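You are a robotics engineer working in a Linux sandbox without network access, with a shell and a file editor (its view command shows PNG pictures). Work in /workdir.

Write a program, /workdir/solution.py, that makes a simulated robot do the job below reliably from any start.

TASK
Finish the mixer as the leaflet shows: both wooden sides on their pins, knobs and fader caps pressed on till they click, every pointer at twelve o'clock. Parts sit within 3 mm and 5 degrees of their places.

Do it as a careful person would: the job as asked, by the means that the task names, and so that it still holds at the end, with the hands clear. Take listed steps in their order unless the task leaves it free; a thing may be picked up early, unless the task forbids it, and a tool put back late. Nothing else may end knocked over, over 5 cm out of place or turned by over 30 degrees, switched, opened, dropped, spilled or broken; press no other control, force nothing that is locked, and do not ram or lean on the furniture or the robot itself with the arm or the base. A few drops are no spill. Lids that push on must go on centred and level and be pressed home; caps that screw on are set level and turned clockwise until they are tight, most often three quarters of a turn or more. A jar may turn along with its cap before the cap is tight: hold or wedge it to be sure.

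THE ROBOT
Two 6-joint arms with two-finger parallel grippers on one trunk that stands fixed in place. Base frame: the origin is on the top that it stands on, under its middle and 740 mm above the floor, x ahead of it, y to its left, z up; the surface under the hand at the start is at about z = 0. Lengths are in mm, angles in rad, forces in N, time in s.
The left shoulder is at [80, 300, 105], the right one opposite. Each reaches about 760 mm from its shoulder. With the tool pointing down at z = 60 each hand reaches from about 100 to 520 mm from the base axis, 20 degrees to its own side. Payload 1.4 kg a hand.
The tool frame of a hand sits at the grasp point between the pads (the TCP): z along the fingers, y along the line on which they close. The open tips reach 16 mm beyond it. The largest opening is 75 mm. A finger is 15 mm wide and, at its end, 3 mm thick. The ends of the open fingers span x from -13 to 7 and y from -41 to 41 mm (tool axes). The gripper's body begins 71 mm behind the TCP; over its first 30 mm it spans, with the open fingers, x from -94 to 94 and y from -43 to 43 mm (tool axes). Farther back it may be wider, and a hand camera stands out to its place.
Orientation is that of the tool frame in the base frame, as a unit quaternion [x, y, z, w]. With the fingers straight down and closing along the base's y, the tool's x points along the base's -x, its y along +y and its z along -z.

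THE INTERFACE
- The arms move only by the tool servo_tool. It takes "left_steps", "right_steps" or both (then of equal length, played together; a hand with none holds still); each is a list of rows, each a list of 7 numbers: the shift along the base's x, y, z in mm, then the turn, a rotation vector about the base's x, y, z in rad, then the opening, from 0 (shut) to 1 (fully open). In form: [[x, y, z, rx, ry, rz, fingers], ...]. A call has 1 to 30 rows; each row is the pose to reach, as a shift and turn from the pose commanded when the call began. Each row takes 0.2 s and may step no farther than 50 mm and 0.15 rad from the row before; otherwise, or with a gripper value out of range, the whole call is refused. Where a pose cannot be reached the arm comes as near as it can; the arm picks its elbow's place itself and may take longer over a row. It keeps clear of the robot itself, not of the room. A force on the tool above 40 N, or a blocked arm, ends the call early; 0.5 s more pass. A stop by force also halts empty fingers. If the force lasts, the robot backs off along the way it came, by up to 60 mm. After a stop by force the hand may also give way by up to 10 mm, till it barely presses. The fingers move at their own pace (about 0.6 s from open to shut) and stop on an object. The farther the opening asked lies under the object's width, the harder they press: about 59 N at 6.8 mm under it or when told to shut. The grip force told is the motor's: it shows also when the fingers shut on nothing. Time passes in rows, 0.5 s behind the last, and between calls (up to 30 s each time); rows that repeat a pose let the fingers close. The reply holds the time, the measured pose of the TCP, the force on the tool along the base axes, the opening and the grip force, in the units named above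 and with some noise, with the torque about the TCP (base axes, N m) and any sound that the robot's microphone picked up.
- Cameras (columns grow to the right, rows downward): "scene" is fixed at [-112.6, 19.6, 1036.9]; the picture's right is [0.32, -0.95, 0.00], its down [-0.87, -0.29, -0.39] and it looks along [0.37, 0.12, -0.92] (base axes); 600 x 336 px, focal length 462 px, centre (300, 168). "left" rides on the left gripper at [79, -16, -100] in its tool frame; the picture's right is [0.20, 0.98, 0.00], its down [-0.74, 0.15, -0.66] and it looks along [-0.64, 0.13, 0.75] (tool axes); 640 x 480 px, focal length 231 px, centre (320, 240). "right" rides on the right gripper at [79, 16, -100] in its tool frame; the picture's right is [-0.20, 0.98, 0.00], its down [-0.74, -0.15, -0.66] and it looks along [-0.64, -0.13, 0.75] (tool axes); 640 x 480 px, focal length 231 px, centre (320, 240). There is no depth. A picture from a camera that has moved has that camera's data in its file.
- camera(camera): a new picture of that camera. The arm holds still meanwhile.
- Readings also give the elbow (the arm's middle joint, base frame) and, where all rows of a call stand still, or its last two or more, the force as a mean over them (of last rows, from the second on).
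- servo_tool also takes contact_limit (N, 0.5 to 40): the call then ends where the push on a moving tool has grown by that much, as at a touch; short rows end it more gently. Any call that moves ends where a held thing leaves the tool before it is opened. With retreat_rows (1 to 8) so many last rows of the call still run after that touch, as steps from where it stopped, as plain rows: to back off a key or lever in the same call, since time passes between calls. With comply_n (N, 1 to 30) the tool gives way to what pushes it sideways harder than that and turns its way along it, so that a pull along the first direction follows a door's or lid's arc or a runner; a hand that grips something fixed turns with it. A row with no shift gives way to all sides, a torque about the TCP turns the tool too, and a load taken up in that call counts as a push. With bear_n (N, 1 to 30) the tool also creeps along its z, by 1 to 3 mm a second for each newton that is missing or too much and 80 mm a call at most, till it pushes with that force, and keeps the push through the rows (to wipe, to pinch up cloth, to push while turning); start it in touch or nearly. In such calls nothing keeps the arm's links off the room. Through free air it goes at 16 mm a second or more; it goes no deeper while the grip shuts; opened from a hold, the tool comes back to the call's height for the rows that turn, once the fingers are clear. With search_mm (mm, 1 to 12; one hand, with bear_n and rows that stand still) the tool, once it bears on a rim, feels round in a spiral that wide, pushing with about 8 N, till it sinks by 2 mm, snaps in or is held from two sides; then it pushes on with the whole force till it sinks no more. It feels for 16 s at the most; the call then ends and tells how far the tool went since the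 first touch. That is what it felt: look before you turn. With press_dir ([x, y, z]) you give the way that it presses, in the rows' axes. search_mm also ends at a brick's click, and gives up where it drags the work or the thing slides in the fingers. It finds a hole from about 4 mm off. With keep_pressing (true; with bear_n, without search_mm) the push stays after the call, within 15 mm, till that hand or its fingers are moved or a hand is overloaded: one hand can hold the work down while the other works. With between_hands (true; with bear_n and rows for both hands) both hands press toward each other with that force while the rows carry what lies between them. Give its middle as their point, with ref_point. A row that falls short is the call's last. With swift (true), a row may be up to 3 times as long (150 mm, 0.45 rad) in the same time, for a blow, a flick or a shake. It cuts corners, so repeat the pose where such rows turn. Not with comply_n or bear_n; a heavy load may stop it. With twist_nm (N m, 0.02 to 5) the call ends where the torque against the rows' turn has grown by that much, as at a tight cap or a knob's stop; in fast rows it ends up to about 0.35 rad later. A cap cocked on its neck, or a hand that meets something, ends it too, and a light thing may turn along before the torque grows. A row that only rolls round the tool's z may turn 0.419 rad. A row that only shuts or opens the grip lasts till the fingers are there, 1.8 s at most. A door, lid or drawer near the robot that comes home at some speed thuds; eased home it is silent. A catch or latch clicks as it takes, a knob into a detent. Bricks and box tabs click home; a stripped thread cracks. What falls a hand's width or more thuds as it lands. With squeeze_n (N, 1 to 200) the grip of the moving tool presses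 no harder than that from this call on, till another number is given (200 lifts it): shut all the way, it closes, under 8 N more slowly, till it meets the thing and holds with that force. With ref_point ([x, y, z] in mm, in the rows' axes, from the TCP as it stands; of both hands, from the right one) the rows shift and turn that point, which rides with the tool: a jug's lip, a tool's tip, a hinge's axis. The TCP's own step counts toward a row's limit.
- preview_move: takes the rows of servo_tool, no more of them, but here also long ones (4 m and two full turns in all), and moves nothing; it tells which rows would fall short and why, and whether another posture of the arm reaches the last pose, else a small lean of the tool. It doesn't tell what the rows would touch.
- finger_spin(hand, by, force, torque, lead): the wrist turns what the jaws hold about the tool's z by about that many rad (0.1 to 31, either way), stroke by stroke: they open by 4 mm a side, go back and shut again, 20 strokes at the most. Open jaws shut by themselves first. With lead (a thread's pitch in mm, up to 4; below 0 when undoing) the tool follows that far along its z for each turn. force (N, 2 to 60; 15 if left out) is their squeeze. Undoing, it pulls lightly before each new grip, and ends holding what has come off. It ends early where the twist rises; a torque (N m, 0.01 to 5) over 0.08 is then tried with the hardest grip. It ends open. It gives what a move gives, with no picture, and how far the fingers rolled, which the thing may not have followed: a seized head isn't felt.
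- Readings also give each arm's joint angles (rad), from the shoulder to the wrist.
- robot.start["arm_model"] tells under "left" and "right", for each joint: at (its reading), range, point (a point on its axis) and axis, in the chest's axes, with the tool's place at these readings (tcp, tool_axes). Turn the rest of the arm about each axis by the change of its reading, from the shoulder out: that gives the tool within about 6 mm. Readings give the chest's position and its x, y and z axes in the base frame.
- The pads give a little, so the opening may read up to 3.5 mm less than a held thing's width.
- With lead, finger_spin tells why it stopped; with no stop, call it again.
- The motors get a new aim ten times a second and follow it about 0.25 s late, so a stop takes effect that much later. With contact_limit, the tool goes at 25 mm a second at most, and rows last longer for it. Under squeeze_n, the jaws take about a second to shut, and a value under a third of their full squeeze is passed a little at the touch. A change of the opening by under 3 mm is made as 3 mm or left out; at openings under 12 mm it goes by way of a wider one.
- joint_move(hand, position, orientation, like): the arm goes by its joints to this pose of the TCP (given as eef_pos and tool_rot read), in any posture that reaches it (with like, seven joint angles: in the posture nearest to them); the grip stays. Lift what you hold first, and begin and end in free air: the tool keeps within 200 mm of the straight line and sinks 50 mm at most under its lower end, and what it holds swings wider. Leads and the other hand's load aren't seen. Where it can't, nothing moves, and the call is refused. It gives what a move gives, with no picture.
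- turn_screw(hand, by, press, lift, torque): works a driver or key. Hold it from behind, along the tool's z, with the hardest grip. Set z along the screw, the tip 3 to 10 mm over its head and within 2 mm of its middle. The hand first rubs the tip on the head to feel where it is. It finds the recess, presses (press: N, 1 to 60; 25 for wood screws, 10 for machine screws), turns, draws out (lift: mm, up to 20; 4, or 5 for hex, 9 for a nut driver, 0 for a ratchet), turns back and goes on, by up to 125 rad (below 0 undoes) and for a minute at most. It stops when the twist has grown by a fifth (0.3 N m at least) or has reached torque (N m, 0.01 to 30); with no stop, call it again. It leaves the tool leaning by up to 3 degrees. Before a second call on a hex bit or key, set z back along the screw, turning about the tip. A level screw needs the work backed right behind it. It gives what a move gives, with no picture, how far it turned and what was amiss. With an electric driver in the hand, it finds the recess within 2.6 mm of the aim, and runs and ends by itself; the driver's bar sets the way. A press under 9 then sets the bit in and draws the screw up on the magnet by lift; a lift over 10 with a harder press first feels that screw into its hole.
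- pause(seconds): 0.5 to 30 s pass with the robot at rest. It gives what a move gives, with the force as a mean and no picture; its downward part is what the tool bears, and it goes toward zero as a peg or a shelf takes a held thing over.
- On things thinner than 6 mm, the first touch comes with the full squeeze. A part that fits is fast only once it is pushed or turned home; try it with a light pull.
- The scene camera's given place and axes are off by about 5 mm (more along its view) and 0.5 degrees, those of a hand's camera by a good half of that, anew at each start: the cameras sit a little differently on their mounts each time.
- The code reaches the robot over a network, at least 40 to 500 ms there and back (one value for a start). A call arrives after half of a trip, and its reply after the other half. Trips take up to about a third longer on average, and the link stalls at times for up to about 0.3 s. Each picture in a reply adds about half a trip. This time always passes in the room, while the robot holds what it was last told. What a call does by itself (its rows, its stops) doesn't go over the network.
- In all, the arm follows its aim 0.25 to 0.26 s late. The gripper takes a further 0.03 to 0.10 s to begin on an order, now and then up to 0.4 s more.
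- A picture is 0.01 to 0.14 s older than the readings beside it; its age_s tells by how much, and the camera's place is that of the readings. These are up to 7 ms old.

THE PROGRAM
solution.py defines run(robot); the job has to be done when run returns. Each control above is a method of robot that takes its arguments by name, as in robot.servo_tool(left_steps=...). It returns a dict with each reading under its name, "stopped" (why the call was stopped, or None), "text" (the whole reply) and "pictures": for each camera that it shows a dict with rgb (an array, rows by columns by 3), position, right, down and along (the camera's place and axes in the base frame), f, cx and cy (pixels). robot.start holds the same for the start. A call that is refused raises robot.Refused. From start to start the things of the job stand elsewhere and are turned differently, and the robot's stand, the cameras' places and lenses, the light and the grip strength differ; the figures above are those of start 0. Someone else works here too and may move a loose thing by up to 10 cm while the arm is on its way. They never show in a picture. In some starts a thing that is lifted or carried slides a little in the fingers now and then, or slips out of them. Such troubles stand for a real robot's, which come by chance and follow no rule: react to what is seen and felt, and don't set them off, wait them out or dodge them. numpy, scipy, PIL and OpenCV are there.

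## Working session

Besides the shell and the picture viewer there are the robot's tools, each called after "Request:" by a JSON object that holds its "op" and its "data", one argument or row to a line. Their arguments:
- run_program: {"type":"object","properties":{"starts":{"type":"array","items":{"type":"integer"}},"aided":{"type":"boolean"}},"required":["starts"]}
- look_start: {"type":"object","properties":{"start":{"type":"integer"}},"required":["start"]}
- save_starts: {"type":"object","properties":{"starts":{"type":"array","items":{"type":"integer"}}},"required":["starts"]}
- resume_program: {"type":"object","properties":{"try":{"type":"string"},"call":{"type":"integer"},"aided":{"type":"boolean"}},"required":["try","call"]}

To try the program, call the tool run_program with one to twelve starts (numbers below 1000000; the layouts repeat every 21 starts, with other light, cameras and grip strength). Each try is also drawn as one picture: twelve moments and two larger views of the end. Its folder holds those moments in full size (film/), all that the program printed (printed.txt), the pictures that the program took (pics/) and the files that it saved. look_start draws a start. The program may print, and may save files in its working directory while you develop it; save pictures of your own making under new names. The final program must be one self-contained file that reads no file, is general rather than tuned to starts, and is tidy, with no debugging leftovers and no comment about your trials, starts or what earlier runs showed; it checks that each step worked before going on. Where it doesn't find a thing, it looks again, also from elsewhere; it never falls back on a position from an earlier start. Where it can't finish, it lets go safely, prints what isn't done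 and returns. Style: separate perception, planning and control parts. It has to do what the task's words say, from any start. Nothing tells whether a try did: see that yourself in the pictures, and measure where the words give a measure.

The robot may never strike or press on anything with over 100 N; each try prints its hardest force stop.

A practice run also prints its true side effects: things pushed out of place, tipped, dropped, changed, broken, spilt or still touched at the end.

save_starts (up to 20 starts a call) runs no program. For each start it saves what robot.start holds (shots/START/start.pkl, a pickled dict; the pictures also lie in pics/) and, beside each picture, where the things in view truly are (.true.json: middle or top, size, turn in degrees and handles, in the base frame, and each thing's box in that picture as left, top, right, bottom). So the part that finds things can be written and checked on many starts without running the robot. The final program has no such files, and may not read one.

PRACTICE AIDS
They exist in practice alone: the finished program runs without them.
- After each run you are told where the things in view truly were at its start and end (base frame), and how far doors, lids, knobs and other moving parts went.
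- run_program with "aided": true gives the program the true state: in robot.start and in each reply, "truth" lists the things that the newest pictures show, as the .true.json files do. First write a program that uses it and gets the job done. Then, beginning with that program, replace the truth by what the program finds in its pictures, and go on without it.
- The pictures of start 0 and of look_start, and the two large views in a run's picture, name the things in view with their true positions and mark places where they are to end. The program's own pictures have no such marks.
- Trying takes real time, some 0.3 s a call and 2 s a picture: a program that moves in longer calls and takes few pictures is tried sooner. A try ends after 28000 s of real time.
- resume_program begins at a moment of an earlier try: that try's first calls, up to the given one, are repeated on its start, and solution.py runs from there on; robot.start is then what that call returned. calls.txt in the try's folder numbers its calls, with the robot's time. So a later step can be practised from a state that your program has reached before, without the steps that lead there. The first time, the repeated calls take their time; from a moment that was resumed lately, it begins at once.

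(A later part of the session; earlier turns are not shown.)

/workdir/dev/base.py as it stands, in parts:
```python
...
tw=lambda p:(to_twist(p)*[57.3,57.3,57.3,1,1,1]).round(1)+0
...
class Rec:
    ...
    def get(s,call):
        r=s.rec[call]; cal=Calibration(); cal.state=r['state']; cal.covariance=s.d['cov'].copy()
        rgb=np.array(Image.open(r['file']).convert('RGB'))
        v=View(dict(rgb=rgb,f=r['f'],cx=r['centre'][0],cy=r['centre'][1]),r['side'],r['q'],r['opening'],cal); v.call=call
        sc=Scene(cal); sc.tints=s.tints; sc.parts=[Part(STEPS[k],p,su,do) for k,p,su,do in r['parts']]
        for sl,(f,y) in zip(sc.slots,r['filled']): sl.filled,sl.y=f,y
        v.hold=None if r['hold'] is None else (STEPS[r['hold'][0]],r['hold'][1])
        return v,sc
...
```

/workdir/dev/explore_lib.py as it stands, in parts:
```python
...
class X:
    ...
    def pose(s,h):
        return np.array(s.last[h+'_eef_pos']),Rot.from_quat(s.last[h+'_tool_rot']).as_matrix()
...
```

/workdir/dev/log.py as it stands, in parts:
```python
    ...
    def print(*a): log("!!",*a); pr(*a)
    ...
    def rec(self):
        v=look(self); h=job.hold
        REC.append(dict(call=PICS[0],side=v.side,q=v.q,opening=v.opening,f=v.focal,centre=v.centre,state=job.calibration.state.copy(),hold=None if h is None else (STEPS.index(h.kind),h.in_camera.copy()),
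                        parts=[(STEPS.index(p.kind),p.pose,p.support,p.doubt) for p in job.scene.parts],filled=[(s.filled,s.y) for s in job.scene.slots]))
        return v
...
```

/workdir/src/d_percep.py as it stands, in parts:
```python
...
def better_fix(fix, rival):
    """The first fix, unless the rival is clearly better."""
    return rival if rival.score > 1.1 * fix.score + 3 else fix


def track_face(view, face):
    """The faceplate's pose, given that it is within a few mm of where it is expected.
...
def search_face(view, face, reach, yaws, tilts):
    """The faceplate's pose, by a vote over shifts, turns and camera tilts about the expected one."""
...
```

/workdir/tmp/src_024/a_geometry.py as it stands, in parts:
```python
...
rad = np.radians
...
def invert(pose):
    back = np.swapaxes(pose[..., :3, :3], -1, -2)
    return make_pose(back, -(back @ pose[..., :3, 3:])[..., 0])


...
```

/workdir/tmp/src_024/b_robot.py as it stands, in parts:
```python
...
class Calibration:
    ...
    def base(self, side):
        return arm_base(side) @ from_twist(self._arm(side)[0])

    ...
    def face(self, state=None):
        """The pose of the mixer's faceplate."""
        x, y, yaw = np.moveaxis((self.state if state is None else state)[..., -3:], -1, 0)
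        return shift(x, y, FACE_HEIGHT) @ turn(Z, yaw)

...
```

```bash
cd /workdir; python3 dev/brief.py '030_*' | cut -c1-360 | grep -v '^[0-9]* blue *| view' | head -120
```

```text
== 030_start60
105 sides [1, -1] parts [2, 4, 4, 1, 4, 1] 50
105 walnut R [158 -92] p0 34 0.2 114 h1.1 e-6.1 P14x d-1.1,0.1,-0.4 top0.4 chk0.74 0.0° -0.2 -0.3
129 walnut L [332 134] p0 34 1.8 -114 h2.5 hold[0.36][0.0, 0.2, -0.4, -0.1, -1.7, 0.0] hold[0.39][0.0, 0.0, 0.4, 0.2, -0.1, 0.0] e-0.1 e-0.4 e-0.2 e0.1 e-0.3 e-0.0 e-0.3 e-0.6 hold[0.43][0.0, 0.0, 0.4, 0.1, 0.0, 0.0] e-0.1 e0.2 e-0.3 e-0.2 e-0.5 e-0.4 e-0.3 e-0.2 hold[0.44][0.0, 0.0, 0.2, 0.1, 0.0, 0.0] e-0.0 e0.1 e-0.0 e-0.1 e0.1 e-0.0 e0.0 e-0.2 | !! walnu
180 walnut L [182 -44] p0 34 1.9 -114 h1.6 e-5.8 P14x tilt1.0 d-2.3,-0.9,-0.4 top0.4 chk0.58 1.3° -1.6 0.7
225 red R [242 -290] p-12 35 0.8 -82 h-0.2 lined[0.4, -0.3, 0.0, -0.8, -1.6, 3.1] e-5.9 P14 d0.9,0.1,0.5 chk0.95 0.2° 0.2 -0.1
264 red L [398 266] p12 35 4.3 -42 h0.1 e0.7 e-0.2 e-0.3 e-7.0 P14 d-0.3,-0.7,-0.9 chk0.99 -0.4° 0.1 0.2
289 blue hov[14.4, 2.2, 1.6] R [217 -223] p0 35 0.0 38 | !! blue knob: it is not where it was seen
463 white L [266 316] p0 42 2.0 -82 h-0.4 hold[0.5][0.1, 0.0, 0.0, 0.0, -0.3, 2.4] e-5.1 P14 d0.2,-0.7,-2.0 chk0.87 -0.3° 0.5 -0.3
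506 end 1337.4 NoneType: None | 
== 030_start61
105 sides [1, -1] parts [2, 4, 4, 1, 4, 1] 38
105 walnut hov[8.0, 0.2, -25.3] R [375 63] p12 34 2.0 -114 h-1.3 e-7.1 P14x d0.3,-0.8,0.2 top-0.3 chk0.87 0.0° 0.5 0.4
130 walnut R [299 -280] p0 27 2.6 114 h0.7 e-4.7 P14x tilt1.0 d-1.9,1.0,-0.2 top0.2 chk0.73 -0.2° -0.1 0.2
295 blue L [252 262] p0 35 33.3 -2 RELAY | blind h0.3 | put down [200. -120.] -0.6
450 end 1101.4 NoneType: None | 
== 030_start62
105 sides [1, -1] parts [2, 4, 4, 1, 4, 1] 62
105 walnut hov[0.3, 0.1, -8.5] R [385 -50] p0 34 0.8 114 h3.1 hold[0.27][0.0, 0.0, 0.2, -0.8, 1.0, 0.0] hold[0.35][0.0, 0.0, -0.1, 0.0, 1.5, 0.0] e-1.3 e-1.6 e-0.9 e-7.2 P14x d-1.3,0.7,1.3 top-1.3 chk0.44 -0.8° 0.8 0.4
134 walnut L [235 198] p0 34 5.2 -114 h1.4 hold[0.56][0.0, 0.2, 0.0, 0.0, 2.0, 0.0] e-4.3 P14x d-0.3,0.2,-0.3 top0.3 chk0.88 0.0° -0.5 0.1
223 red hov[-17.1, 0.0, 1.8]
226 refused R [75 -174] p0 35 5.4 38 | text [1.15, -0.56, 2.58, 1.01, -0.01, -1.52] 34.8 right hand out of reach, approached as far as the arm can: row 6 (row 6: the arm would meet the robot's body; short by 8.0 mm and 0.017 rad) | right joints allow a turn about the t | !! red knob: the arm fell short
291 blue L [358 87] p0 35 1.1 38 h-0.0 e-0.1 e-5.9 P14 d0.3,-0.4,-0.3 chk1.0 2.9° 0.3 -0.1
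351 white R [373 -250] p0 32 0.0 -42 h-0.5 face47[-0.1, 0.0, -0.2, 0.9, -0.8, -0.4] e-0.3 e-5.5 P14 d-0.7,-0.3,0.3 face40[-0.1, 0.1, 0.0, 0.3, -0.2, -0.2] chk0.9 -1.1° 0.5 0.9
391 white R [269 115] p0 32 0.0 38 h0.3 face43[0.0, 0.1, 0.1, 0.1, 0.1, -0.2] e-5.8 P14 d-0.3,-0.7,0.7 face38[0.0, -0.2, -0.1, 0.3, -0.1, -0.1] chk0.91 0.0° -0.2 -0.4
411 white
415 refused
416 end 1038.0 Traceback (most recent call last): | "solution.py", line 1919, in run |  |  | "solution.py", line 1907, in complete |  |  | "solution.py", line 1891, in advance | move := self.inspect(move): |  | "solution.py", line 1685, in inspect | self.arm.can_reach(np.array([*self.way_down(tool, move.opening), self.arm.joints(tool, -4)])): |  | "solution.
== 030_start63
105 sides [1, -1] parts [2, 4, 4, 1, 4, 1] 53
105 walnut hov[-0.4, -0.3, -6.4] L [306 243] p0 34 0.2 -114 h1.0 e-4.8 P14x tilt1.1 d-3.6,0.4,-0.4 top0.4 chk0.8 -0.2° 0.4 0.7
131 walnut R [213 -29] p12 34 1.9 114 h1.1 e-8.6 P14x d-1.8,0.9,1.5 top-1.1 chk0.72 -0.3° -0.3 -0.6
157 red L [430 378] p0 35 0.0 -42 h-0.1 hold[1.0][0.0, 0.0, 0.0, 2.0, 0.1, 0.0] e0.1 e-5.9 P14 d0.0,-0.3,-0.4 chk0.94 -0.4° -0.4 -0.4
219 red hov[3.0, -1.5, -6.0] L [282 -241] p44 35 27.1 38 RELAY h3.5 | put down [320. 260.] 3.3
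232 red L [320 262] p-12 35 0.3 38 h-0.1 lined[0.8, 0.1, -0.5, -0.2, -0.5, 3.3] e-7.3 P14 d1.3,0.3,0.6 chk0.95 -0.3° 0.2 -0.4
315 blue R [477 -90] p44 35 49.2 -82 RELAY h1.4 | put down [220. 80.] 3.0
350 yellow L [293 -101] p12 41 1.7 80 h-0.2 lined[0.0, -0.2, 0.1, -1.1, 0.3, -5.3] e-7.4 P14 d-0.9,-0.3,-0.4 chk0.82 -0.2° 0.5 -0.2
371 white L [178 239] p0 42 1.0 -2 h-0.2 hold[0.55][0.1, 0.0, 0.0, 0.1, -0.4, 3.2] e-4.7 P14 d-0.4,-0.6,-2.7 chk0.92 0.2° 0.5 -0.4
433 white R [419 -98] p12 32 1.7 38 h0.3 hold[0.52][0.0, 0.0, 0.1, -0.1, -2.3, 0.0] e-5.5 P14 d-1.0,-0.2,-1.4 chk0.95 0.4° 0.1 0.0
476 end 1053.5 NoneType: None | 
== 030_start64
105 sides [1, -1] parts [2, 4, 4, 1, 4, 1] 49
105 walnut hov[1.4, -2.8, -9.1] L [251 167] p0 34 1.1 -114 h1.3 e-4.5 P14x d-1.3,-1.0,-0.4 top0.4 chk0.69 1.1° -0.6 0.6
132 walnut R [500 -266] p24 27 28.6 114 | blind h3.2 lined[0.7, 0.9, -0.3, 3.1, -1.6, 0.9] e-4.4 P14x d0.6,-0.1,-0.5 top0.2 chk0.7 -0.3° 0.2 0.2
176 red hov[19.6, 0.7, -0.4] R [129 31] p0 35 0.0 38 | !! red knob: it is not where it was seen
242 blue L [377 289] p0 35 0.0 -42 h-0.1 hold[1.0][0.0, 0.0, -0.2, -1.9, -0.2, 0.0] e-6.8 P14 d-1.0,-0.9,-0.4 chk0.98 1.6° 0.4 -0.1
304 blue R [311 -144] p-12 35 12.4 -82 RELAY h-0.5 | put down [140. 0.] -0.1
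420 white R [446 -147] p24 42 45.4 -82 h0.6 hold[0.93][0.0, 0.0, -0.2, 2.4, -0.3, 0.0] e-7.0 P14 d-0.6,-0.9,-0.3 chk0.98 0.2° -1.2 0.2
463 end 1068.6 NoneType: None | 
== 030_start65
106 sides [1, -1] parts [2, 4, 4, 1, 4, 1] 33
106 walnut R [321 39] p12 34 2.0 -114 h0.8 lined[0.6, 0.7, -0.1, 3.5, -2.3, 2.3] e-6.1 P14x d-1.4,2.0,-0.1 top0.4 chk0.79 0.0° -0.2 0.6
133 walnut R [326 -283] p0 27 2.6 114 h2.0 e-4.7 P14x d-1.6,1.7,-0.4 top0.4 chk0.62 -0.4° -0.1 0.8
215 red L [315 235] p0 35 37.8 -82 RELAY | blind h1.4 | put down [180. -100.] 0.5
252 blue R [344 -323] p0 35 0.0 38 h-0.3 e-6.1 P14 d0.7,0.3,-0.1 chk0.81 3.8° 0.5 -0.6
292 blue L [432 131] p12 35 1.7 -82 h0.4 e1.4 e0.1 e-0.1 e-0.2 e-9.0 P14 d-1.1,-0.2,-1.8 chk0.94 -0.4° 0.6 -0.2
317 blue L [332 182] p-24 35 2.9 -2 h0.6 lined[0.6, -0.7, 0.4, -1.5, 0.3, 3.7] e-0.8 e-5.1 P14 d1.0,0.0,0.1 chk0.67 -1.4° 0.0 -0.7
339 yellow R [268 -340] p0 41 0.1 80 h-0.3 hold[0.96][0.0, 0.1, -0.9, -2.6, -0.5, 0.0] e-4.0 P14 d1.3,0.2,-0.5 chk0.86 0.3° 0.4 -0.3
381 white R [426 -335] p0 32 0.0 -2 h-0.3 hold[1.0][0.0, 0.0, -0.6, 0.4, -2.3, 0.0] e-0.5 e-0.3 e-0.3 e-0.2 e-0.1 e-4.2 P14 d-0.6,0.4,0.1 chk0.99 0.5° 0.2 0.1
465 end 1238.7 NoneType: None | 
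== 030_start66
107 sides [1, -1] parts [2, 4, 4, 1, 4, 1] 67
107 walnut L [181 17] p0 34 0.2 -114 h0.9 e-3.8 P14x d-0.7,0.1,0.0 top-0.0 chk0.43 1.7° -0.6 0.0
134 walnut L [396 625] p12 34 2.2 114 h-0.8 hold[0.4][0.0, 0.1, -0.1, 0.2, -0.1, 0.0] hold[0.44][0.0, 0.0, -0.8, 0.7, 0.7, 0.0] e2.0 e0.3 e-1.8 e-2.2 e-3.7 P14x d-1.3,-0.7,0.1 top0.1 chk0.69 0.1° -0.7 0.7
280 blue hov[-12.7, -0.2, -1.7] L [223 -107] p0 35 0.1 -82 h2.6 hold[0.61][0.0, 0.0, -0.1, -2.7, -1.1, 0.0] e2.9 e-5.3 P14 d0.3,0.1,-0.8 chk0.97 0.9° 0.3 -0.1
445 end 1047.6 NoneType: None | 
== 030_start67
108 sides [1, -1] parts [2, 4, 4, 1, 4, 1] 57
108 walnut L [84 571] p0 34 0.2 114 h2.4 e-8.3 P14x d1.0,-0.6,-0.3 top0.3 chk0.52 0.5° 1.0 0.0
135 walnut L [426 66] p0 34 1.1 -114 h-4.6 <heard None stopped stopped in row 3 (left hand): the held thing left the tool; the commanded pose is now the measured one> | text [-0.55, 0.64, 0.87, 1.45, -0.0, 0.7] 0.0 left joints allow a turn about the tool's z of: [2.793, -1.222] | stopped in row 3 (left hand): the held thing left the tool; the commanded pose 
144 looking around for walnut side | view 1 [-0.52, 0.49, 1.1, 1.29, 0.0, -0.87]
147 walnut L [412 59] p0 34 1.1 -114 h-0.7 e-3.7 P14x d-1.0,0.9,-1.0 top1.0 chk0.48 0.8° -0.9 0.5
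234 red
315 blue L [328 632] p0 35 2.3 -82 h0.5 e0.3 e-4.8 P14 d0.4,0.3,-1.1 chk0.79 3.3° 0.5 0.7
395 white L [369 133] p0 32 0.0 38 h-0.1 hold[0.92][0.0, 0.0, 0.1, -0.4, -2.7, 0.0] e-5.6 P14 d0.2,0.6,0.5 chk0.95 -0.5° -0.2 0.2
456 end 1042.5 NoneType: None | 
== 030_start68
106 sides [1, -1] parts [2, 4, 4, 1, 4, 1] 49
106 walnut R [261 -160] p0 34 1.0 114 h2.3 e-5.1 P14x d-0.7,0.7,1.2 top-1.2 chk0.64 0.0° 0.3 0.7
131 walnut L [149 291] p-12 34 17.5 -114 RELAY h-0.3 | put down [220. 140.] -0.4
146 walnut R [220 143] p12 34 2.7 -114 h2.0 hold[0.37][0.0, 0.0, 0.5, -0.4, 0.0, 0.0] e0.1 e-0.4 e0.2 e-0.8 e-0.0 e-6.2 P14x d0.6,3.4,0.7 top-0.8 chk0.58 -0.5° -0.4 -0.2
197 red
240 red L [91 75] p0 35 0.8 38 h-0.4 e-9.0 P14 d-0.3,1.5,-1.0 chk0.67 2.8° 0.4 -0.1
282 blue
323 blue R [317 115] p0 28 4.4 -42 h-0.6 <heard None stopped stopped in row 11 (right hand): the held thing left the tool; the commanded pose is now the measured one> | text [0.86, 0.68, 0.94, 1.46, 0.01, 0.83] 0.0 right joints allow a turn about the tool's z of: [2.967, -1.222] | stopped in row 11 (right hand): the held thing left the tool; the commanded po
335 looking around for blue knob | view 1 [-0.79, 0.49, 1.1, 1.29, -0.0, -1.75] | view 1 [-0.26, 0.41, 1.22, 1.43, 0.0, -0.87] | view 1 [-0.79, 0.49, 1.1, 1.29, -0.0, -1.75] | view 1 [0.26, 0.51, 1.12, 1.03, 0.0, 0.0] | view 1 [-0.26, 0.41, 1.22, 1.43, 0.0, -0.87] | view -1 [0.0, 0.41, 1.22, 1.43, 0.0, 0.87] | view -1 [0.52, 0.41, 1.22, 1.43, -0.0, 1.75] | v
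372 looking around for blue knob | view 1 [1.83, -0.22, 1.85, 1.38, -0.0, 0.87] | view 1 [0.0, 0.41, 1.22, 1.43, 0.0, -0.87] | view 1 [0.52, 0.51, 1.12, 1.03, 0.0, 0.87] | view 1 [-0.52, 0.41, 1.22, 1.43, 0.0, -1.75] | view 1 [0.0, 0.49, 1.1, 1.29, 0.0, -0.87] | view 1 [1.57, -0.22, 1.85, 1.38, 0.0, -1.75] | view -1 [0.52, 0.41, 1.22, 1.43, -0.0, 1.75] | vie
408 looking around for blue knob | view -1 [-1.31, -0.22, 1.85, 1.38, -0.0, 1.75] | view -1 [1.31, 0.51, 1.12, 1.03, 0.0, -0.0] | view 1 [0.79, 0.51, 1.12, 1.03, 0.0, 0.87] | view 1 [0.0, 0.49, 1.1, 1.29, 0.0, -0.87] | view 1 [-0.26, 0.41, 1.22, 1.43, 0.0, -0.87] | view 1 [0.26, 0.41, 1.22, 1.43, -0.0, -0.87] | view 1 [1.31, -0.22, 1.85, 1.38, 0.0, -1.75] | 
442 looking around for blue knob | view -1 [-0.26, 0.41, 1.22, 1.43, 0.0, 0.87] | view -1 [-0.52, 0.49, 1.1, 1.29, 0.0, -1.75] | view -1 [-1.31, 0.49, 1.1, 1.29, -0.0, -0.0] | view -1 [0.26, 0.41, 1.22, 1.43, -0.0, 0.87] | view -1 [0.52, 0.51, 1.12, 1.03, 0.0, 1.75] | view -1 [-0.26, 0.41, 1.22, 1.43, 0.0, 0.87] | view -1 [-1.31, -0.22, 1.85, 1.38, -0.0, -0.
480 looking around for blue knob | view 1 [1.57, -0.22, 1.85, 1.38, 0.0, -1.75] | view 1 [0.0, 0.49, 1.1, 1.29, 0.0, -0.87] | view 1 [0.26, 0.41, 1.22, 1.43, -0.0, -0.87] | view 1 [-0.79, -0.22, 1.85, 1.38, 0.0, -1.75] | view 1 [-1.31, 0.13, 1.52, 1.41, 0.0, 1.75] | view 1 [0.26, 0.41, 1.22, 1.43, -0.0, -0.87] | view 1 [-0.26, 0.41, 1.22, 1.43, 0.0, -1.75] |
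516 looking around for blue knob | view 1 [0.26, -0.22, 1.85, 1.38, -0.0, -0.87] | view 1 [0.26, 0.41, 1.22, 1.43, -0.0, -0.87] | view 1 [1.57, -0.22, 1.85, 1.38, 0.0, 1.75] | view -1 [-0.26, 0.51, 1.12, 1.03, -0.0, 0.87] | view -1 [-0.26, 0.41, 1.22, 1.43, 0.0, 0.87] | view -1 [-1.05, -0.22, 1.85, 1.38, 0.0, 1.75] | view -1 [0.79, 0.51, 1.12, 1.03, 0.0, 1.7
548 looking around for blue knob | view -1 [0.0, 0.49, 1.1, 1.29, 0.0, -1.75] | view -1 [-0.26, 0.41, 1.22, 1.43, 0.0, 0.87] | view -1 [-0.52, 0.49, 1.1, 1.29, 0.0, -1.75] | view -1 [-0.26, 0.51, 1.12, 1.03, -0.0, 0.87] | view -1 [-1.31, 0.49, 1.1, 1.29, -0.0, -0.0] | view -1 [-0.26, 0.41, 1.22, 1.43, 0.0, 0.87] | view 1 [0.26, 0.41, 1.22, 1.43, -0.0, -0.87]
583 looking around for blue knob | view 1 [0.26, 0.41, 1.22, 1.43, -0.0, -0.87] | view 1 [1.83, -0.22, 1.85, 1.38, -0.0, -1.75] | view 1 [0.26, -0.22, 1.85, 1.38, -0.0, -0.87] | view 1 [0.26, 0.41, 1.22, 1.43, -0.0, -0.87] | view 1 [-0.26, 0.41, 1.22, 1.43, 0.0, -1.75] | view 1 [-1.31, 0.13, 1.52, 1.41, 0.0, 1.75] | view 1 [0.26, 0.41, 1.22, 1.43, -0.0, -0.8
615 looking around for blue knob | view 1 [0.26, 0.41, 1.22, 1.43, -0.0, -0.87] | view 1 [-1.05, -0.22, 1.85, 1.38, 0.0, 1.75] | view 1 [0.26, 0.41, 1.22, 1.43, -0.0, -0.87] | view 1 [0.26, -0.22, 1.85, 1.38, -0.0, -0.87] | view 1 [0.26, 0.41, 1.22, 1.43, -0.0, -0.87] | view 1 [1.05, 0.13, 1.52, 1.41, 0.0, 1.75] | view 1 [-1.31, 0.13, 1.52, 1.41, 0.0, 1.75] 
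648 looking around for blue knob | view -1 [0.26, 0.13, 1.52, 1.41, -0.0, -0.0] | view -1 [-0.26, -0.22, 1.85, 1.38, 0.0, 0.87] | view -1 [-0.26, 0.51, 1.12, 1.03, -0.0, 0.87] | view -1 [-0.26, 0.41, 1.22, 1.43, 0.0, 0.87] | view -1 [0.52, 0.51, 1.12, 1.03, 0.0, 0.87] | view -1 [-1.57, -0.22, 1.85, 1.38, -0.0, 1.75] | view -1 [-0.26, 0.41, 1.22, 1.43, 0.0, 0
678 looking around for blue knob | view -1 [-0.26, 0.41, 1.22, 1.43, 0.0, 0.87] | view -1 [-1.31, 0.49, 1.1, 1.29, -0.0, 0.87] | view -1 [-0.52, 0.41, 1.22, 1.43, 0.0, -1.75] | view -1 [0.79, -0.22, 1.85, 1.38, -0.0, 0.87] | view -1 [0.52, 0.51, 1.12, 1.03, 0.0, 0.87] | view -1 [-0.26, -0.22, 1.85, 1.38, 0.0, 0.87] | view -1 [1.31, -0.22, 1.85, 1.38, 0.0, -0
711 looking around for blue knob | view 1 [0.26, 0.41, 1.22, 1.43, -0.0, -0.87] | view 1 [0.79, 0.41, 1.22, 1.43, -0.0, 1.75] | view 1 [-0.79, -0.22, 1.85, 1.38, 0.0, -0.87] | view 1 [0.26, 0.41, 1.22, 1.43, -0.0, -0.87] | view 1 [-1.31, 0.13, 1.52, 1.41, 0.0, 1.75] | view 1 [0.26, 0.51, 1.12, 1.03, 0.0, -0.87] | view 1 [0.26, -0.22, 1.85, 1.38, -0.0, -0.87]
743 looking around for blue knob | view 1 [0.26, -0.22, 1.85, 1.38, -0.0, -0.87] | view 1 [0.0, 0.49, 1.1, 1.29, 0.0, -0.87] | view 1 [0.79, 0.51, 1.12, 1.03, 0.0, -1.75] | view 1 [-0.26, 0.13, 1.52, 1.41, 0.0, -1.75] | view 1 [1.31, -0.22, 1.85, 1.38, 0.0, -1.75] | view 1 [0.26, 0.41, 1.22, 1.43, -0.0, -0.87] | view 1 [-1.31, 0.13, 1.52, 1.41, 0.0, 1.75] | 
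776 looking around for blue knob | view 1 [0.26, 0.51, 1.12, 1.03, 0.0, -0.87] | view 1 [0.26, 0.41, 1.22, 1.43, -0.0, -0.87] | view 1 [0.26, 0.41, 1.22, 1.43, -0.0, -0.87] | view 1 [-0.79, -0.22, 1.85, 1.38, 0.0, -0.87] | view 1 [-1.31, 0.13, 1.52, 1.41, 0.0, 1.75] | view 1 [0.26, 0.13, 1.52, 1.41, -0.0, 1.75] | view 1 [0.26, 0.41, 1.22, 1.43, -0.0, -0.87] 
805 looking around for blue knob | view -1 [-0.26, 0.13, 1.52, 1.41, 0.0, -1.75] | view -1 [-0.52, 0.41, 1.22, 1.43, 0.0, 0.87] | view -1 [0.26, 0.13, 1.52, 1.41, -0.0, -0.0] | view -1 [-0.26, 0.51, 1.12, 1.03, -0.0, 0.87] | view -1 [0.52, 0.51, 1.12, 1.03, 0.0, 0.87] | view -1 [-0.26, -0.22, 1.85, 1.38, 0.0, 0.87] | view -1 [-1.57, -0.22, 1.85, 1.38, -0.0, 
837 looking around for blue knob | view -1 [-0.52, 0.49, 1.1, 1.29, 0.0, -1.75] | view -1 [1.31, 0.13, 1.52, 1.41, -0.0, -1.75] | view -1 [0.26, 0.13, 1.52, 1.41, -0.0, -0.0] | view -1 [-0.26, -0.22, 1.85, 1.38, 0.0, 0.87] | view -1 [-0.26, 0.41, 1.22, 1.43, 0.0, 0.87] | view -1 [-0.26, 0.13, 1.52, 1.41, 0.0, -1.75] | view -1 [-0.52, 0.41, 1.22, 1.43, 0.0, 0
869 looking around for blue knob | view -1 [-0.52, 0.41, 1.22, 1.43, 0.0, -1.75] | view -1 [-0.26, -0.22, 1.85, 1.38, 0.0, 0.87] | view -1 [-0.26, 0.51, 1.12, 1.03, -0.0, 0.87] | view -1 [0.26, 0.13, 1.52, 1.41, -0.0, -0.0] | view -1 [-0.26, 0.13, 1.52, 1.41, 0.0, -1.75] | view -1 [-0.52, 0.41, 1.22, 1.43, 0.0, 0.87] | view -1 [0.52, 0.51, 1.12, 1.03, 0.0, 0
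901 looking around for blue knob | view -1 [-0.26, -0.22, 1.85, 1.38, 0.0, 0.87] | view -1 [-0.52, 0.49, 1.1, 1.29, 0.0, -1.75] | view 1 [0.26, 0.41, 1.22, 1.43, -0.0, -0.87] | view 1 [-0.79, -0.22, 1.85, 1.38, 0.0, -0.87] | view 1 [0.26, 0.51, 1.12, 1.03, 0.0, -0.87] | view 1 [0.52, 0.51, 1.12, 1.03, 0.0, 1.75] | view 1 [0.26, 0.41, 1.22, 1.43, -0.0, -0.87]
936 looking around for blue knob | view 1 [0.26, 0.41, 1.22, 1.43, -0.0, -0.87] | view 1 [0.26, 0.51, 1.12, 1.03, 0.0, -0.87] | view 1 [0.26, -0.22, 1.85, 1.38, -0.0, -0.87] | view 1 [0.26, 0.41, 1.22, 1.43, -0.0, 1.75] | view 1 [0.26, 0.41, 1.22, 1.43, -0.0, -0.87] | view 1 [-1.31, 0.13, 1.52, 1.41, 0.0, 1.75] | view 1 [0.79, 0.51, 1.12, 1.03, 0.0, -1.75] |
967 looking around for blue knob | view 1 [0.26, 0.41, 1.22, 1.43, -0.0, -0.87] | view 1 [-1.31, 0.13, 1.52, 1.41, 0.0, 1.75] | view 1 [0.26, 0.51, 1.12, 1.03, 0.0, -0.87] | view 1 [-0.79, -0.22, 1.85, 1.38, 0.0, -0.87] | view 1 [1.83, -0.22, 1.85, 1.38, -0.0, -1.75] | view 1 [-0.26, 0.13, 1.52, 1.41, 0.0, -1.75] | view 1 [0.0, 0.49, 1.1, 1.29, 0.0, -0.87] |
1043 white L [122 148] p0 32 0.0 38 h-0.8 e-0.6 e-0.6 e-0.5 e-0.1 e-0.6 e-6.1 P14 d-0.9,-0.7,0.3 chk0.96 0.2° -0.2 0.5
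1069 white L [383 207] p0 32 0.6 -42 h0.8 hold[0.91][0.0, 0.0, -0.3, -0.3, -2.3, 0.0] lined[0.1, -0.3, 0.3, -1.1, 0.9, -3.1] e0.4 e-0.2 e0.2 e-2.7 P14x d0.5,-0.5,-5.4 P20 d-0.1,0.1,-0.3 chk1.0 -0.2° -0.1 0.5
1137 end 3168.1 NoneType: None | 
== 030_start69
108 sides [1, -1] parts [2, 4, 4, 1, 4, 1] 26
108 walnut R [190 -59] p0 34 0.3 -114 h2.2 e-5.9 P14x d-1.3,0.5,-0.1 top0.1 chk0.8 -0.1° -0.1 -0.2
133 walnut hov[6.6, -0.9, -57.4] R [287 -345] p-12 34 2.1 114 h0.3 e-4.1 | text [0.35, -0.63, 2.5, 1.2, 0.21, -1.97] 0.0 right hand out of reach, approached as far as the arm can: row 6 (row 6: the arm would meet the robot's body; short by 4.0 mm and 0.017 rad) | right joints allow a turn about the tool' | !! walnut side: the arm fell short
351 white R [228 81] p0 32 0.0 -2 h-0.0 hold[1.0][0.0, 0.0, 0.0, 0.1, -2.9, 0.0] e-4.8 P14 d0.1,0.1,0.6 chk0.96 -0.2° 0.1 0.1
392 white R [502 -485] p12 42 2.7 -82 h-0.5 e-0.5 e-0.4 e-6.5 P14 d-0.5,0.1,0.5 chk1.0 0.1° -0.9 0.1
434 end 933.9 NoneType: None | 
== 030_start70
104 sides [1, -1] parts [2, 4, 4, 1, 4, 1] 65
104 walnut R [397 -149] p0 34 12.4 114 | blind h3.9 hold[0.09][0.0, -0.6, -2.1, 2.4, 0.4, 0.0] | !! walnut side: it was not seen in the fingers | lost it [377. -147. 160.]
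113 walnut R [397 -148] p0 34 0.2 114 h1.9 face154[-0.6, -0.4, 0.2, 2.8, -2.0, -1.6] e-5.0 P14x d-0.3,-0.4,3.5 top-3.5 chk0.83 -0.1° 0.0 -0.2
137 walnut hov[0.7, 1.2, -6.4]
```

```bash
cd /workdir; tail -n 12 runs/030_start62/log.txt | cut -c1-250 | head -0; grep -n -A12 '^411 white' runs/030_start62/log.txt | cut -c1-250; echo; python3 dev/brief.py '030_start7*' | cut -c1-700; echo; sed -n '/^104 walnut/,/^113/p' runs/030_start70/log.txt | cut -c1-200; grep -B22 -A22 'would not click' runs/030_start70/log.txt | cut -c1-160
```

```text
299:411 white cap L at [157. 243.] pitch 0 open 42 cost 1.7 slot -82  1027.5
300-414   recognise []
301-414   recognise []
302-414   recognise []
303-414   recognise [1.  1.  1.  1.  1.  1.  1.  1.  0.9 0.9]
304-414   hover [0.  0.  0.2 0.3 0.1 0. ]
305-415   refused L at [157. 243.] pitch 0 open 42 cost 1.2 slot -82 
306-416 end 1038.0 Traceback (most recent call last):
307-  File "solution.py", line 1919, in run
308-    job.complete(kind)
309-    ~~~~~~~~~~~~^^^^^^
310-  File "solution.py", line 1907, in complete
311-    self.advance(kind)

== 030_start70
104 sides [1, -1] parts [2, 4, 4, 1, 4, 1] 65
104 walnut R [397 -149] p0 34 12.4 114 | blind h3.9 hold[0.09][0.0, -0.6, -2.1, 2.4, 0.4, 0.0] | !! walnut side: it was not seen in the fingers | lost it [377. -147. 160.]
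113 walnut R [397 -148] p0 34 0.2 114 h1.9 face154[-0.6, -0.4, 0.2, 2.8, -2.0, -1.6] e-5.0 P14x d-0.3,-0.4,3.5 top-3.5 chk0.83 -0.1° 0.0 -0.2
137 walnut hov[0.7, 1.2, -6.4]
142 refused L [426 204] p0 27 4.8 -114 h2.6 face154[0.0, -0.7, 0.2, -4.3, 2.2, -1.5] lined[-0.5, 0.2, 0.4, 0.5, -4.8, -1.4] e-6.2 P14x d-0.5,-1.2,1.3 top-1.3 chk0.53 0.5° 0.5 -0.9
185 red hov[7.3, -6.7, -5.1] R [309 -248] p0 35 0.0 38 h-1.7 hold[0.56][0.0, 0.0, 0.6, 3.5, 1.6, 0.0] face106[-0.1, 0.0, 0.1, 2.4, -2.9, 0.2] hold[0.42][0.0, 0.0, -0.4, 0.0, -0.1, 0.1] lined[-0.2, 0.0, 0.6, -1.1, 3.6, 0.4] e-3.0 P14x d-0.3,0.3,-7.8 P20x tilt1.4 d-0.9,0.2,-7.7 P27x tilt1.1 d0.8,0.2,-7.0 | !! red knob: it would not click | put down [140. 40.] -1.9
211 red R [212 -164] p0 35 0.6 38 h-2.1 hold[0.62][0.0, 0.0, 2.4, 2.6, 0.0, 0.0] e-7.1 P14 d0.1,0.2,1.7 chk0.92 -2.8° 0.2 0.1
293 blue R [368 -235] p0 35 0.0 -2 h-0.8 lined[-1.0, -0.3, 0.5, 2.4, 2.2, 3.3] e-6.1 P14 d1.1,-0.5,1.1 chk0.88 0.3° -0.3 -0.5
314 blue L [365 232] p0 35 0.1 -42 h0.0 lined[0.2, 0.2, 0.3, 1.2, -3.3, 1.1] e-8.0 P14 d0.4,0.8,-0.5 chk0.96 0.7° 0.4 0.1
337 blue L [238 346] p-12 28 17.2 -82 h-0.3 lined[-0.3, 0.1, 0.6, -0.1, -3.2, -0.9] e-0.4 e-0.1 e-0.2 e-7.7 P14 d0.3,-0.8,-0.6 chk0.96 0.4° -0.3 -0.3
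463 green L [237 257] p0 32 2.0 80 h-0.1 lined[0.0, 0.2, -0.1, 3.1, -0.1, 1.4] e-7.8 P14 d0.8,-0.8,0.7 chk0.88 0.7° -0.5 0.2
484 end 1208.5 NoneType: None | 
== 030_start71
105 sides [1, -1] parts [2, 4, 4, 1, 4, 1] 49
105 walnut R [317 -184] p0 34 0.2 114 h2.2 e-4.8 P14x d-0.8,0.9,0.3 top-0.3 chk0.79 -0.5° 0.5 0.3
130 walnut L [262 130] p0 34 1.0 -114 h2.5 e-6.1 P14x d-1.6,0.4,0.0 top-0.0 chk0.5 0.1° -0.4 0.6
198 red L [376 212] p12 35 1.7 -82 h-0.4 hold[1.0][0.0, 0.1, -1.1, -2.0, 0.5, 0.0] e-7.7 P14 d0.0,0.4,0.8 chk0.93 -0.9° 0.3 0.0
220 red
225 refused
226 refused R [66 -51] p-24 35 12.5 38 h-0.6 lined[0.4, 0.1, 0.0, -1.8, -0.4, 3.8] e0.1 e-5.8 P14 tilt1.1 d0.7,-0.1,-0.4 chk0.85 -0.8° 0.1 -0.3
245 blue R [331 -386] p0 35 0.0 -2 h-0.4 lined[0.2, -0.5, -0.5, -1.0, 0.9, -4.0] e-9.1 P14 d0.5,0.8,-0.5 chk0.8 0.4° 0.1 0.0
285 blue L [379 269] p0 35 0.1 -82 h-0.6 e-0.6 e-7.6 P14 d-0.4,-0.3,-0.2 chk0.96 3.2° 0.4 -0.1
390 white L [267 184] p0 32 0.0 -42 h-0.1 hold[1.0][0.0, 0.0, 0.6, -1.0, -2.4, 0.0] e-1.0 e-7.6 P14 d0.3,0.1,0.9 chk0.98 -0.9° -0.3 -0.2
453 end 979.5 NoneType: None | 

104 walnut side R at [ 399. -144.] pitch 0 open 34 cost 0.2 slot 114  275.9
107   recognise []
107   recognise []
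107   recognise [0.9 0.8 0.9 0.9 0.4 0.8 0.9 0.8 0.6]
107   hover [ 0.   0.  -1.7  4.7 -2.   0. ]
108   -> R at [ 397. -149.] pitch 0 open 34 cost 12.4 slot 114 
109   blind
110   down [-0.3 -1.  -0.1 -2.1  1.5 -3.9] h 3.9
111   grip 15.2
113   hold [-0.09] [ 0.  -0.6 -2.1  2.4  0.4  0. ]
181   eased [-0.1 -0.1  0.2 -1.1 -0.7  0. ]
184   face 104 [-0.1  0.   0.  -1.   1.7 -0.4]
184   check 0.91 [ 0.   0.  -1.5 -0.2  0.   0. ]
185 red knob R at [ 307. -256.] pitch 0 open 35 cost 0.5 slot 38  476.3
188   recognise [1. 1. 1. 1. 1.]
188   hover [ 0.   0.   7.3 -6.7 -5.1  0. ]
189   -> R at [ 309. -248.] pitch 0 open 35 cost 0.0 slot 38 
191   recognise [0.9 0.9 0.9 0.9 0.9 0.9 0.9 0.9 0.9 0.9]
191   close 1 [ 0.   0.  -1.6 -0.6  1.2  0. ]
192   down [-0.3  0.   0.2  0.5 -0.1  1.7] h -1.7
193   grip 16.0
195   hold [0.56] [0.  0.  0.6 3.5 1.6 0. ]
198   face 106 [-0.1  0.   0.1  2.4 -2.9  0.2]
198   hold [0.42] [ 0.   0.  -0.4  0.  -0.1  0.1]
198   lined up [-0.2  0.   0.6 -1.1  3.6  0.4]
199   engage [0. 0.] -3.0 [0. 0.] [0.4 0.1]
200   press 14 False [-0.4 -0.4  0.1 -1.  -0.2 -5.7] [-0.7, -1.4, 15.2]
201   eased [-0.7 -0.2  0.1 -0.3  0.3 -7.8]
202   press 20 False [-0.6 -0.4  0.1 -0.9 -0.9 -4.2] [0.8, 0.5, 21.7]
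203   eased [-1.4  0.1  0.3 -0.9  0.2 -7.7]
204   press 27 False [ 0.2 -0.2  0.1 -0.3 -2.1  0.1] [-0.7, -0.5, 26.2]
205   eased [-1.1  0.1  0.1  0.8  0.2 -7. ]
205 !! red knob: it would not click
209   put down [140.  40.] -1.9
211 red knob R at [ 209. -165.] pitch 0 open 35 cost 0.0 slot 38  541.3
213   recognise [1. 1. 1. 1. 1. 1. 1. 1. 1. 1.]
213   hover [ 0.   0.  -2.9  3.5 -0.5  0. ]
214   -> R at [ 212. -164.] pitch 0 open 35 cost 0.6 slot 38 
216   recognise [1. 1. 1. 1. 1. 1. 1. 1. 1. 1.]
216   close 1 [ 0.   0.  -0.2 -0.1 -0.1  0. ]
218   down [ 0.2  0.1 -0.1  0.3  0.5  2.1] h -2.1
219   grip 16.0
221   hold [0.62] [0.  0.  2.4 2.6 0.  0. ]
224   face 104 [-0.3 -0.1  0.1  0.6 -1.1  0.4]
224   hold [0.68] [ 0.   0.  -0.5 -0.1  0.   0.4]
224   lined up [ 0.1 -0.1  0.6 -0.5 -0.3  0.7]
225   engage [0. 0.] -7.1 [0. 0.] [ 0.6 -1.7]
226   heard snap stopped None
226   press 14 True [ 0.3 -0.5  0.  -0.6  0.   3.3] [2.2, 0.9, 14.2]
227   eased [ 0.1 -0.2  0.   0.1  0.2  1.7]
230   face 103 [-0.1  0.1  0.3  0.  -1.7  0.1]
230   check 0.92 [ 0.   0.  -2.8  0.2  0.1  0. ]
231 red knob L at [121.  79.] pitch 0 open 35 cost 1.4 slot -82  587.0
235   recognise []
235   recognise []
```

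View /workdir/runs/030_start68/film.png

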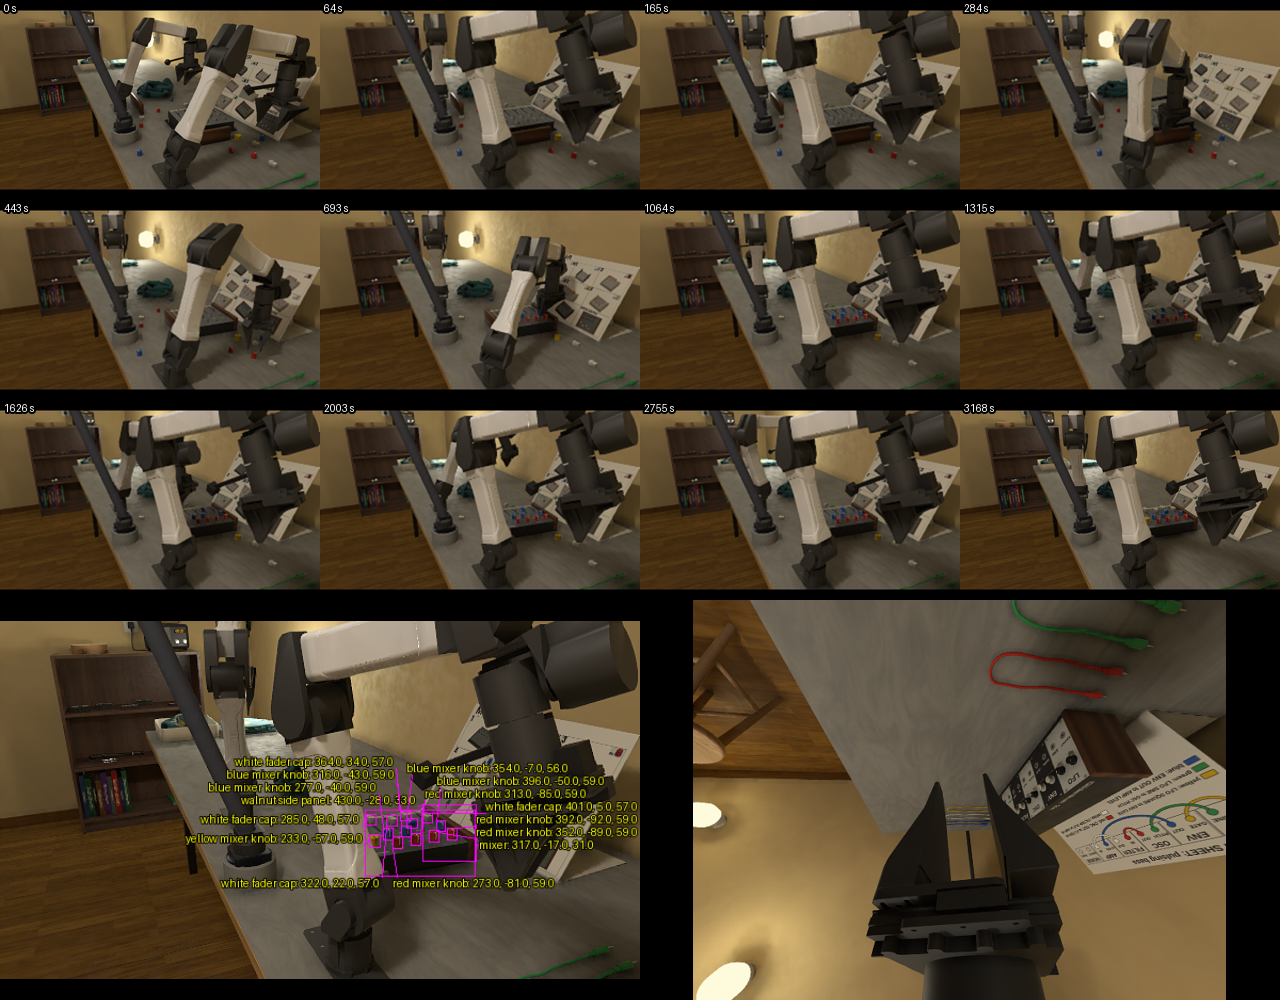

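```bash
cd /workdir; sed -n '/^323 blue/,/^335 look/p' runs/030_start68/log.txt | cut -c1-200; head -5 runs/030_start70/log.txt; cat tmp/v10.py; cat tmp/r1.py; cat > tmp/c1.py <<'E'
exec(open('/workdir/dev/base.py').read())
R=Rec(sys.argv[1])
for c in sorted(R.rec):
    if c>115: break
    v,sc=R.get(c)
    st=R.rec[c]['state']
    if abs(st[-3:]).sum()==0: continue
    f=sc.calibration.face()
    fix=better_fix(track_face(v,f),search_face(v,f,60,rad(np.arange(-10,11,2)),rad(np.linspace(-5,5,5))))
    print(c,v.side,round(fix.score),tw(invert(f)@v.pose@fix.pose),st[-3:]*[1,1,57.3])
E
python3 tmp/c1.py 030_start70; grep -n -i 'moved\|someone' runs/030_start70/*.txt | head
```

```text
323 blue knob R at [315. 114.] pitch 0 open 28 cost 5.9 slot -42  745.8
327   recognise [0.9 0.9 0.9 0.9 0.9 0.3 0.9 0.9 0.9 0.9]
327   hover [ 0.   0.  -0.7  0.7  2.6  0. ]
328   -> R at [317. 115.] pitch 0 open 28 cost 4.4 slot -42 
330   recognise [0.9 0.9]
330   recognise [1.  1.  1.  0.2 1. ]
330   recognise [1.  1.  1.  0.2 1. ]
330   close 1 [ 0.   0.   2.7 -0.8 -0.4  0. ]
331   down [ 0.4  0.4  0.1 -0.5 -1.1  0.6] h -0.6
332   grip 15.1
334   hold [1.0] [ 0.   0.  -1.8  0.   0.4  0. ]
335   heard None stopped stopped in row 11 (right hand): the held thing left the tool; the commanded pose is now the measured one
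335   text [0.86, 0.68, 0.94, 1.46, 0.01, 0.83] 0.0 right joints allow a turn about the tool's z of: [2.967, -1.222] | stopped in row 11 (right hand): the held thing left the tool; the commanded pose 
335 !! blue knob: stopped in row 11 (right hand): the held thing left the tool; the commanded pose is now the measured one
335   lost it [358. -10. 114.]
335 looking around for blue knob
072 mixer [281.4 -13. ] -94.75413752831221
088 calibrated 1 [141, 58, 135, 146, 127, 70, 122]
104 calibrated -1 [100, 56, 106, 130, 73, 125, 60]
104   recognise []
104   recognise []
exec(open('/workdir/dev/base.py').read())
R=Rec(sys.argv[1]); P=np.array([float(x) for x in sys.argv[2].split(',')]); lo,hi=map(int,sys.argv[3].split(','))
ims=[]
for c in R.rec:
    if not lo<=c<=hi: continue
    v,sc=R.get(c); px=v.project(P[None])
    if v.shows(px)[0] and norm(P-v.pose[:3,3])<float(sys.argv[4]): ims.append(draw(v,[],(*px[0],25),3,f'{c} {norm(P-v.pose[:3,3]):.0f}'))
print(len(ims)); grid(ims[:24],8)
exec(open('/workdir/dev/base.py').read())
def setup(run,call):
    R=Rec(run); call=max(k for k in R.rec if k<=call); v,sc=R.get(call)
    solid=np.unpackbits(R.d['clutter']).reshape(sc.CELLS)>0
    if solid.any(): sc.clutter=(ndimage.distance_transform_edt(~solid)-ndimage.distance_transform_edt(solid))*sc.CELL
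    else:
        V=[R.get(c)[0] for c in list(R.rec)[:32]]
        for w in V: w.locate(sc.calibration)
        sw=[V[0:7],V[7:13],V[16:23],V[23:29]]; late=sc.parts,[s.filled for s in sc.slots]; sc.parts=R.get(min(c for c in R.rec if R.rec[c]["parts"]))[1].parts; [setattr(s,"filled",False) for s in sc.slots]; sc.map_clutter(sw,V); sc.parts=late[0]; [setattr(s,"filled",f) for s,f in zip(sc.slots,late[1])]
    sc.unseen[:]=0
    pl=Planner(sc); pl.sides=R.d['sides']; return R,v,sc,pl
def top(sc,paths=()):
    h=(sc.clutter<0).sum(2)*8; im=cv2.applyColorMap(np.clip(h*255/280,0,255).astype(np.uint8).T[::-1],cv2.COLORMAP_TURBO)[...,::-1]; im=cv2.resize(im,None,fx=5,fy=5,interpolation=cv2.INTER_NEAREST)
    px=lambda p:(((np.array(p)[...,:2]-sc.CORNER[:2])/8*5)*[1,-1]+[0,1200]).astype(np.int32)
    cv2.polylines(im,[px(apply(sc.calibration.face(),rectangle(*PLATE_HALF,0)))],True,(255,255,255))
    for p in sc.loose(): cv2.polylines(im,[px(apply(p.pose,rectangle(*p.kind.half[:2],0)))],True,(255,255,0))
    for s in (1,-1): cv2.circle(im,tuple(map(int,px([60,300*s]))),30,(255,255,255))
    for P in paths: cv2.polylines(im,[px(P)],False,(255,0,255))
    return im[150:1050]
75 1 141 [ 0.4 -3.   5.8 11.2 -5.3  4.3] [281.38 -13.04 -94.76]
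78 1 58 [ -1.5   2.   -2.  -15.7  23.4  -0.4] [273.16 -11.22 -89.01]
80 1 135 [ -1.3   2.3   1.   -2.9  11.1 -25. ] [321.25  24.73 -87.51]
82 1 146 [-0.5  0.2 -0.2 -3.3  4.8 -3.2] [355.74  42.6  -85.  ]
84 1 127 [  1.2   1.8   0.8 -18.9  18.5   4.1] [354.65  41.9  -85.66]
86 1 70 [  0.6   0.9   0.1 -13.7   5.2   9.8] [344.39  38.87 -86.6 ]
88 1 122 [ -1.6   1.2   0.2 -13.3  -2.9   2.8] [340.71  42.67 -86.17]
92 -1 100 [ -0.2  -0.4  -9.2  35.  -37.6   0.8] [335.03  40.29 -86.3 ]
94 -1 56 [-0.5 -1.9 -1.3 -4.2  5.3 10.7] [318.29  26.47 -87.05]
96 -1 106 [-0.1  0.  -0.2  3.6 -4.3 -0.4] [308.81  28.04 -87.49]
98 -1 130 [-0.2 -0.3  0.   3.4 -3.   2.7] [303.2   31.84 -87.94]
100 -1 73 [ 0.3  0.6 -0.1 -1.4  1.7 -0.6] [303.25  28.   -88.13]
102 -1 125 [-0.1 -0.4  0.1  2.5  1.1 -2.8] [302.73  27.78 -88.24]
104 -1 60 [-0.1  0.1 -0.3  0.1 -0.9  0. ] [302.65  27.45 -88.25]
107 -1 76 [-0.4 -0.3 -0.1  3.1  0.  -1.3] [302.58  26.73 -88.36]
113 -1 70 [-0.5 -0.2  0.2  3.1 -1.3 -1.1] [302.58  26.73 -88.36]
115 -1 70 [-0.5 -0.3  0.2  2.8 -1.4 -1.2] [302.58  26.73 -88.36]
```

```bash
cd /workdir; grep -h -i 'left the tool\|lost it\|thud' runs/0[23]*/log.txt | cut -c1-120 | grep -v text; for d in runs/0[23]*; do grep -l 'lost it\|left the tool' $d/log.txt 2>/dev/null; done
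```

```text
117   heard None stopped stopped in row 3 (left hand): the held thing left the tool; the commanded pose is now the measu
117 !! walnut side: stopped in row 3 (left hand): the held thing left the tool; the commanded pose is now the measured o
117   lost it [229. 167. 158.]
118   heard None stopped stopped in row 3 (right hand): the held thing left the tool; the commanded pose is now the meas
118 !! walnut side: stopped in row 3 (right hand): the held thing left the tool; the commanded pose is now the measured 
118   lost it [ 263. -347.  160.]
129   heard None stopped stopped in row 4 (right hand): the held thing left the tool; the commanded pose is now the meas
129 !! walnut side: stopped in row 4 (right hand): the held thing left the tool; the commanded pose is now the measured 
129   lost it [217. -62. 160.]
209   heard thud stopped None
210   lost it [ 239. -400.  116.]
144   heard None stopped stopped in row 3 (left hand): the held thing left the tool; the commanded pose is now the measu
144 !! walnut side: stopped in row 3 (left hand): the held thing left the tool; the commanded pose is now the measured o
144   lost it [401.  62. 146.]
335   heard None stopped stopped in row 11 (right hand): the held thing left the tool; the commanded pose is now the mea
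335 !! blue knob: stopped in row 11 (right hand): the held thing left the tool; the commanded pose is now the measured o
335   lost it [358. -10. 114.]
113   lost it [ 377. -147.  160.]
runs/023_start43/log.txt
runs/024_start48/log.txt
runs/029_start54/log.txt
runs/030_start67/log.txt
runs/030_start68/log.txt
runs/030_start70/log.txt
```

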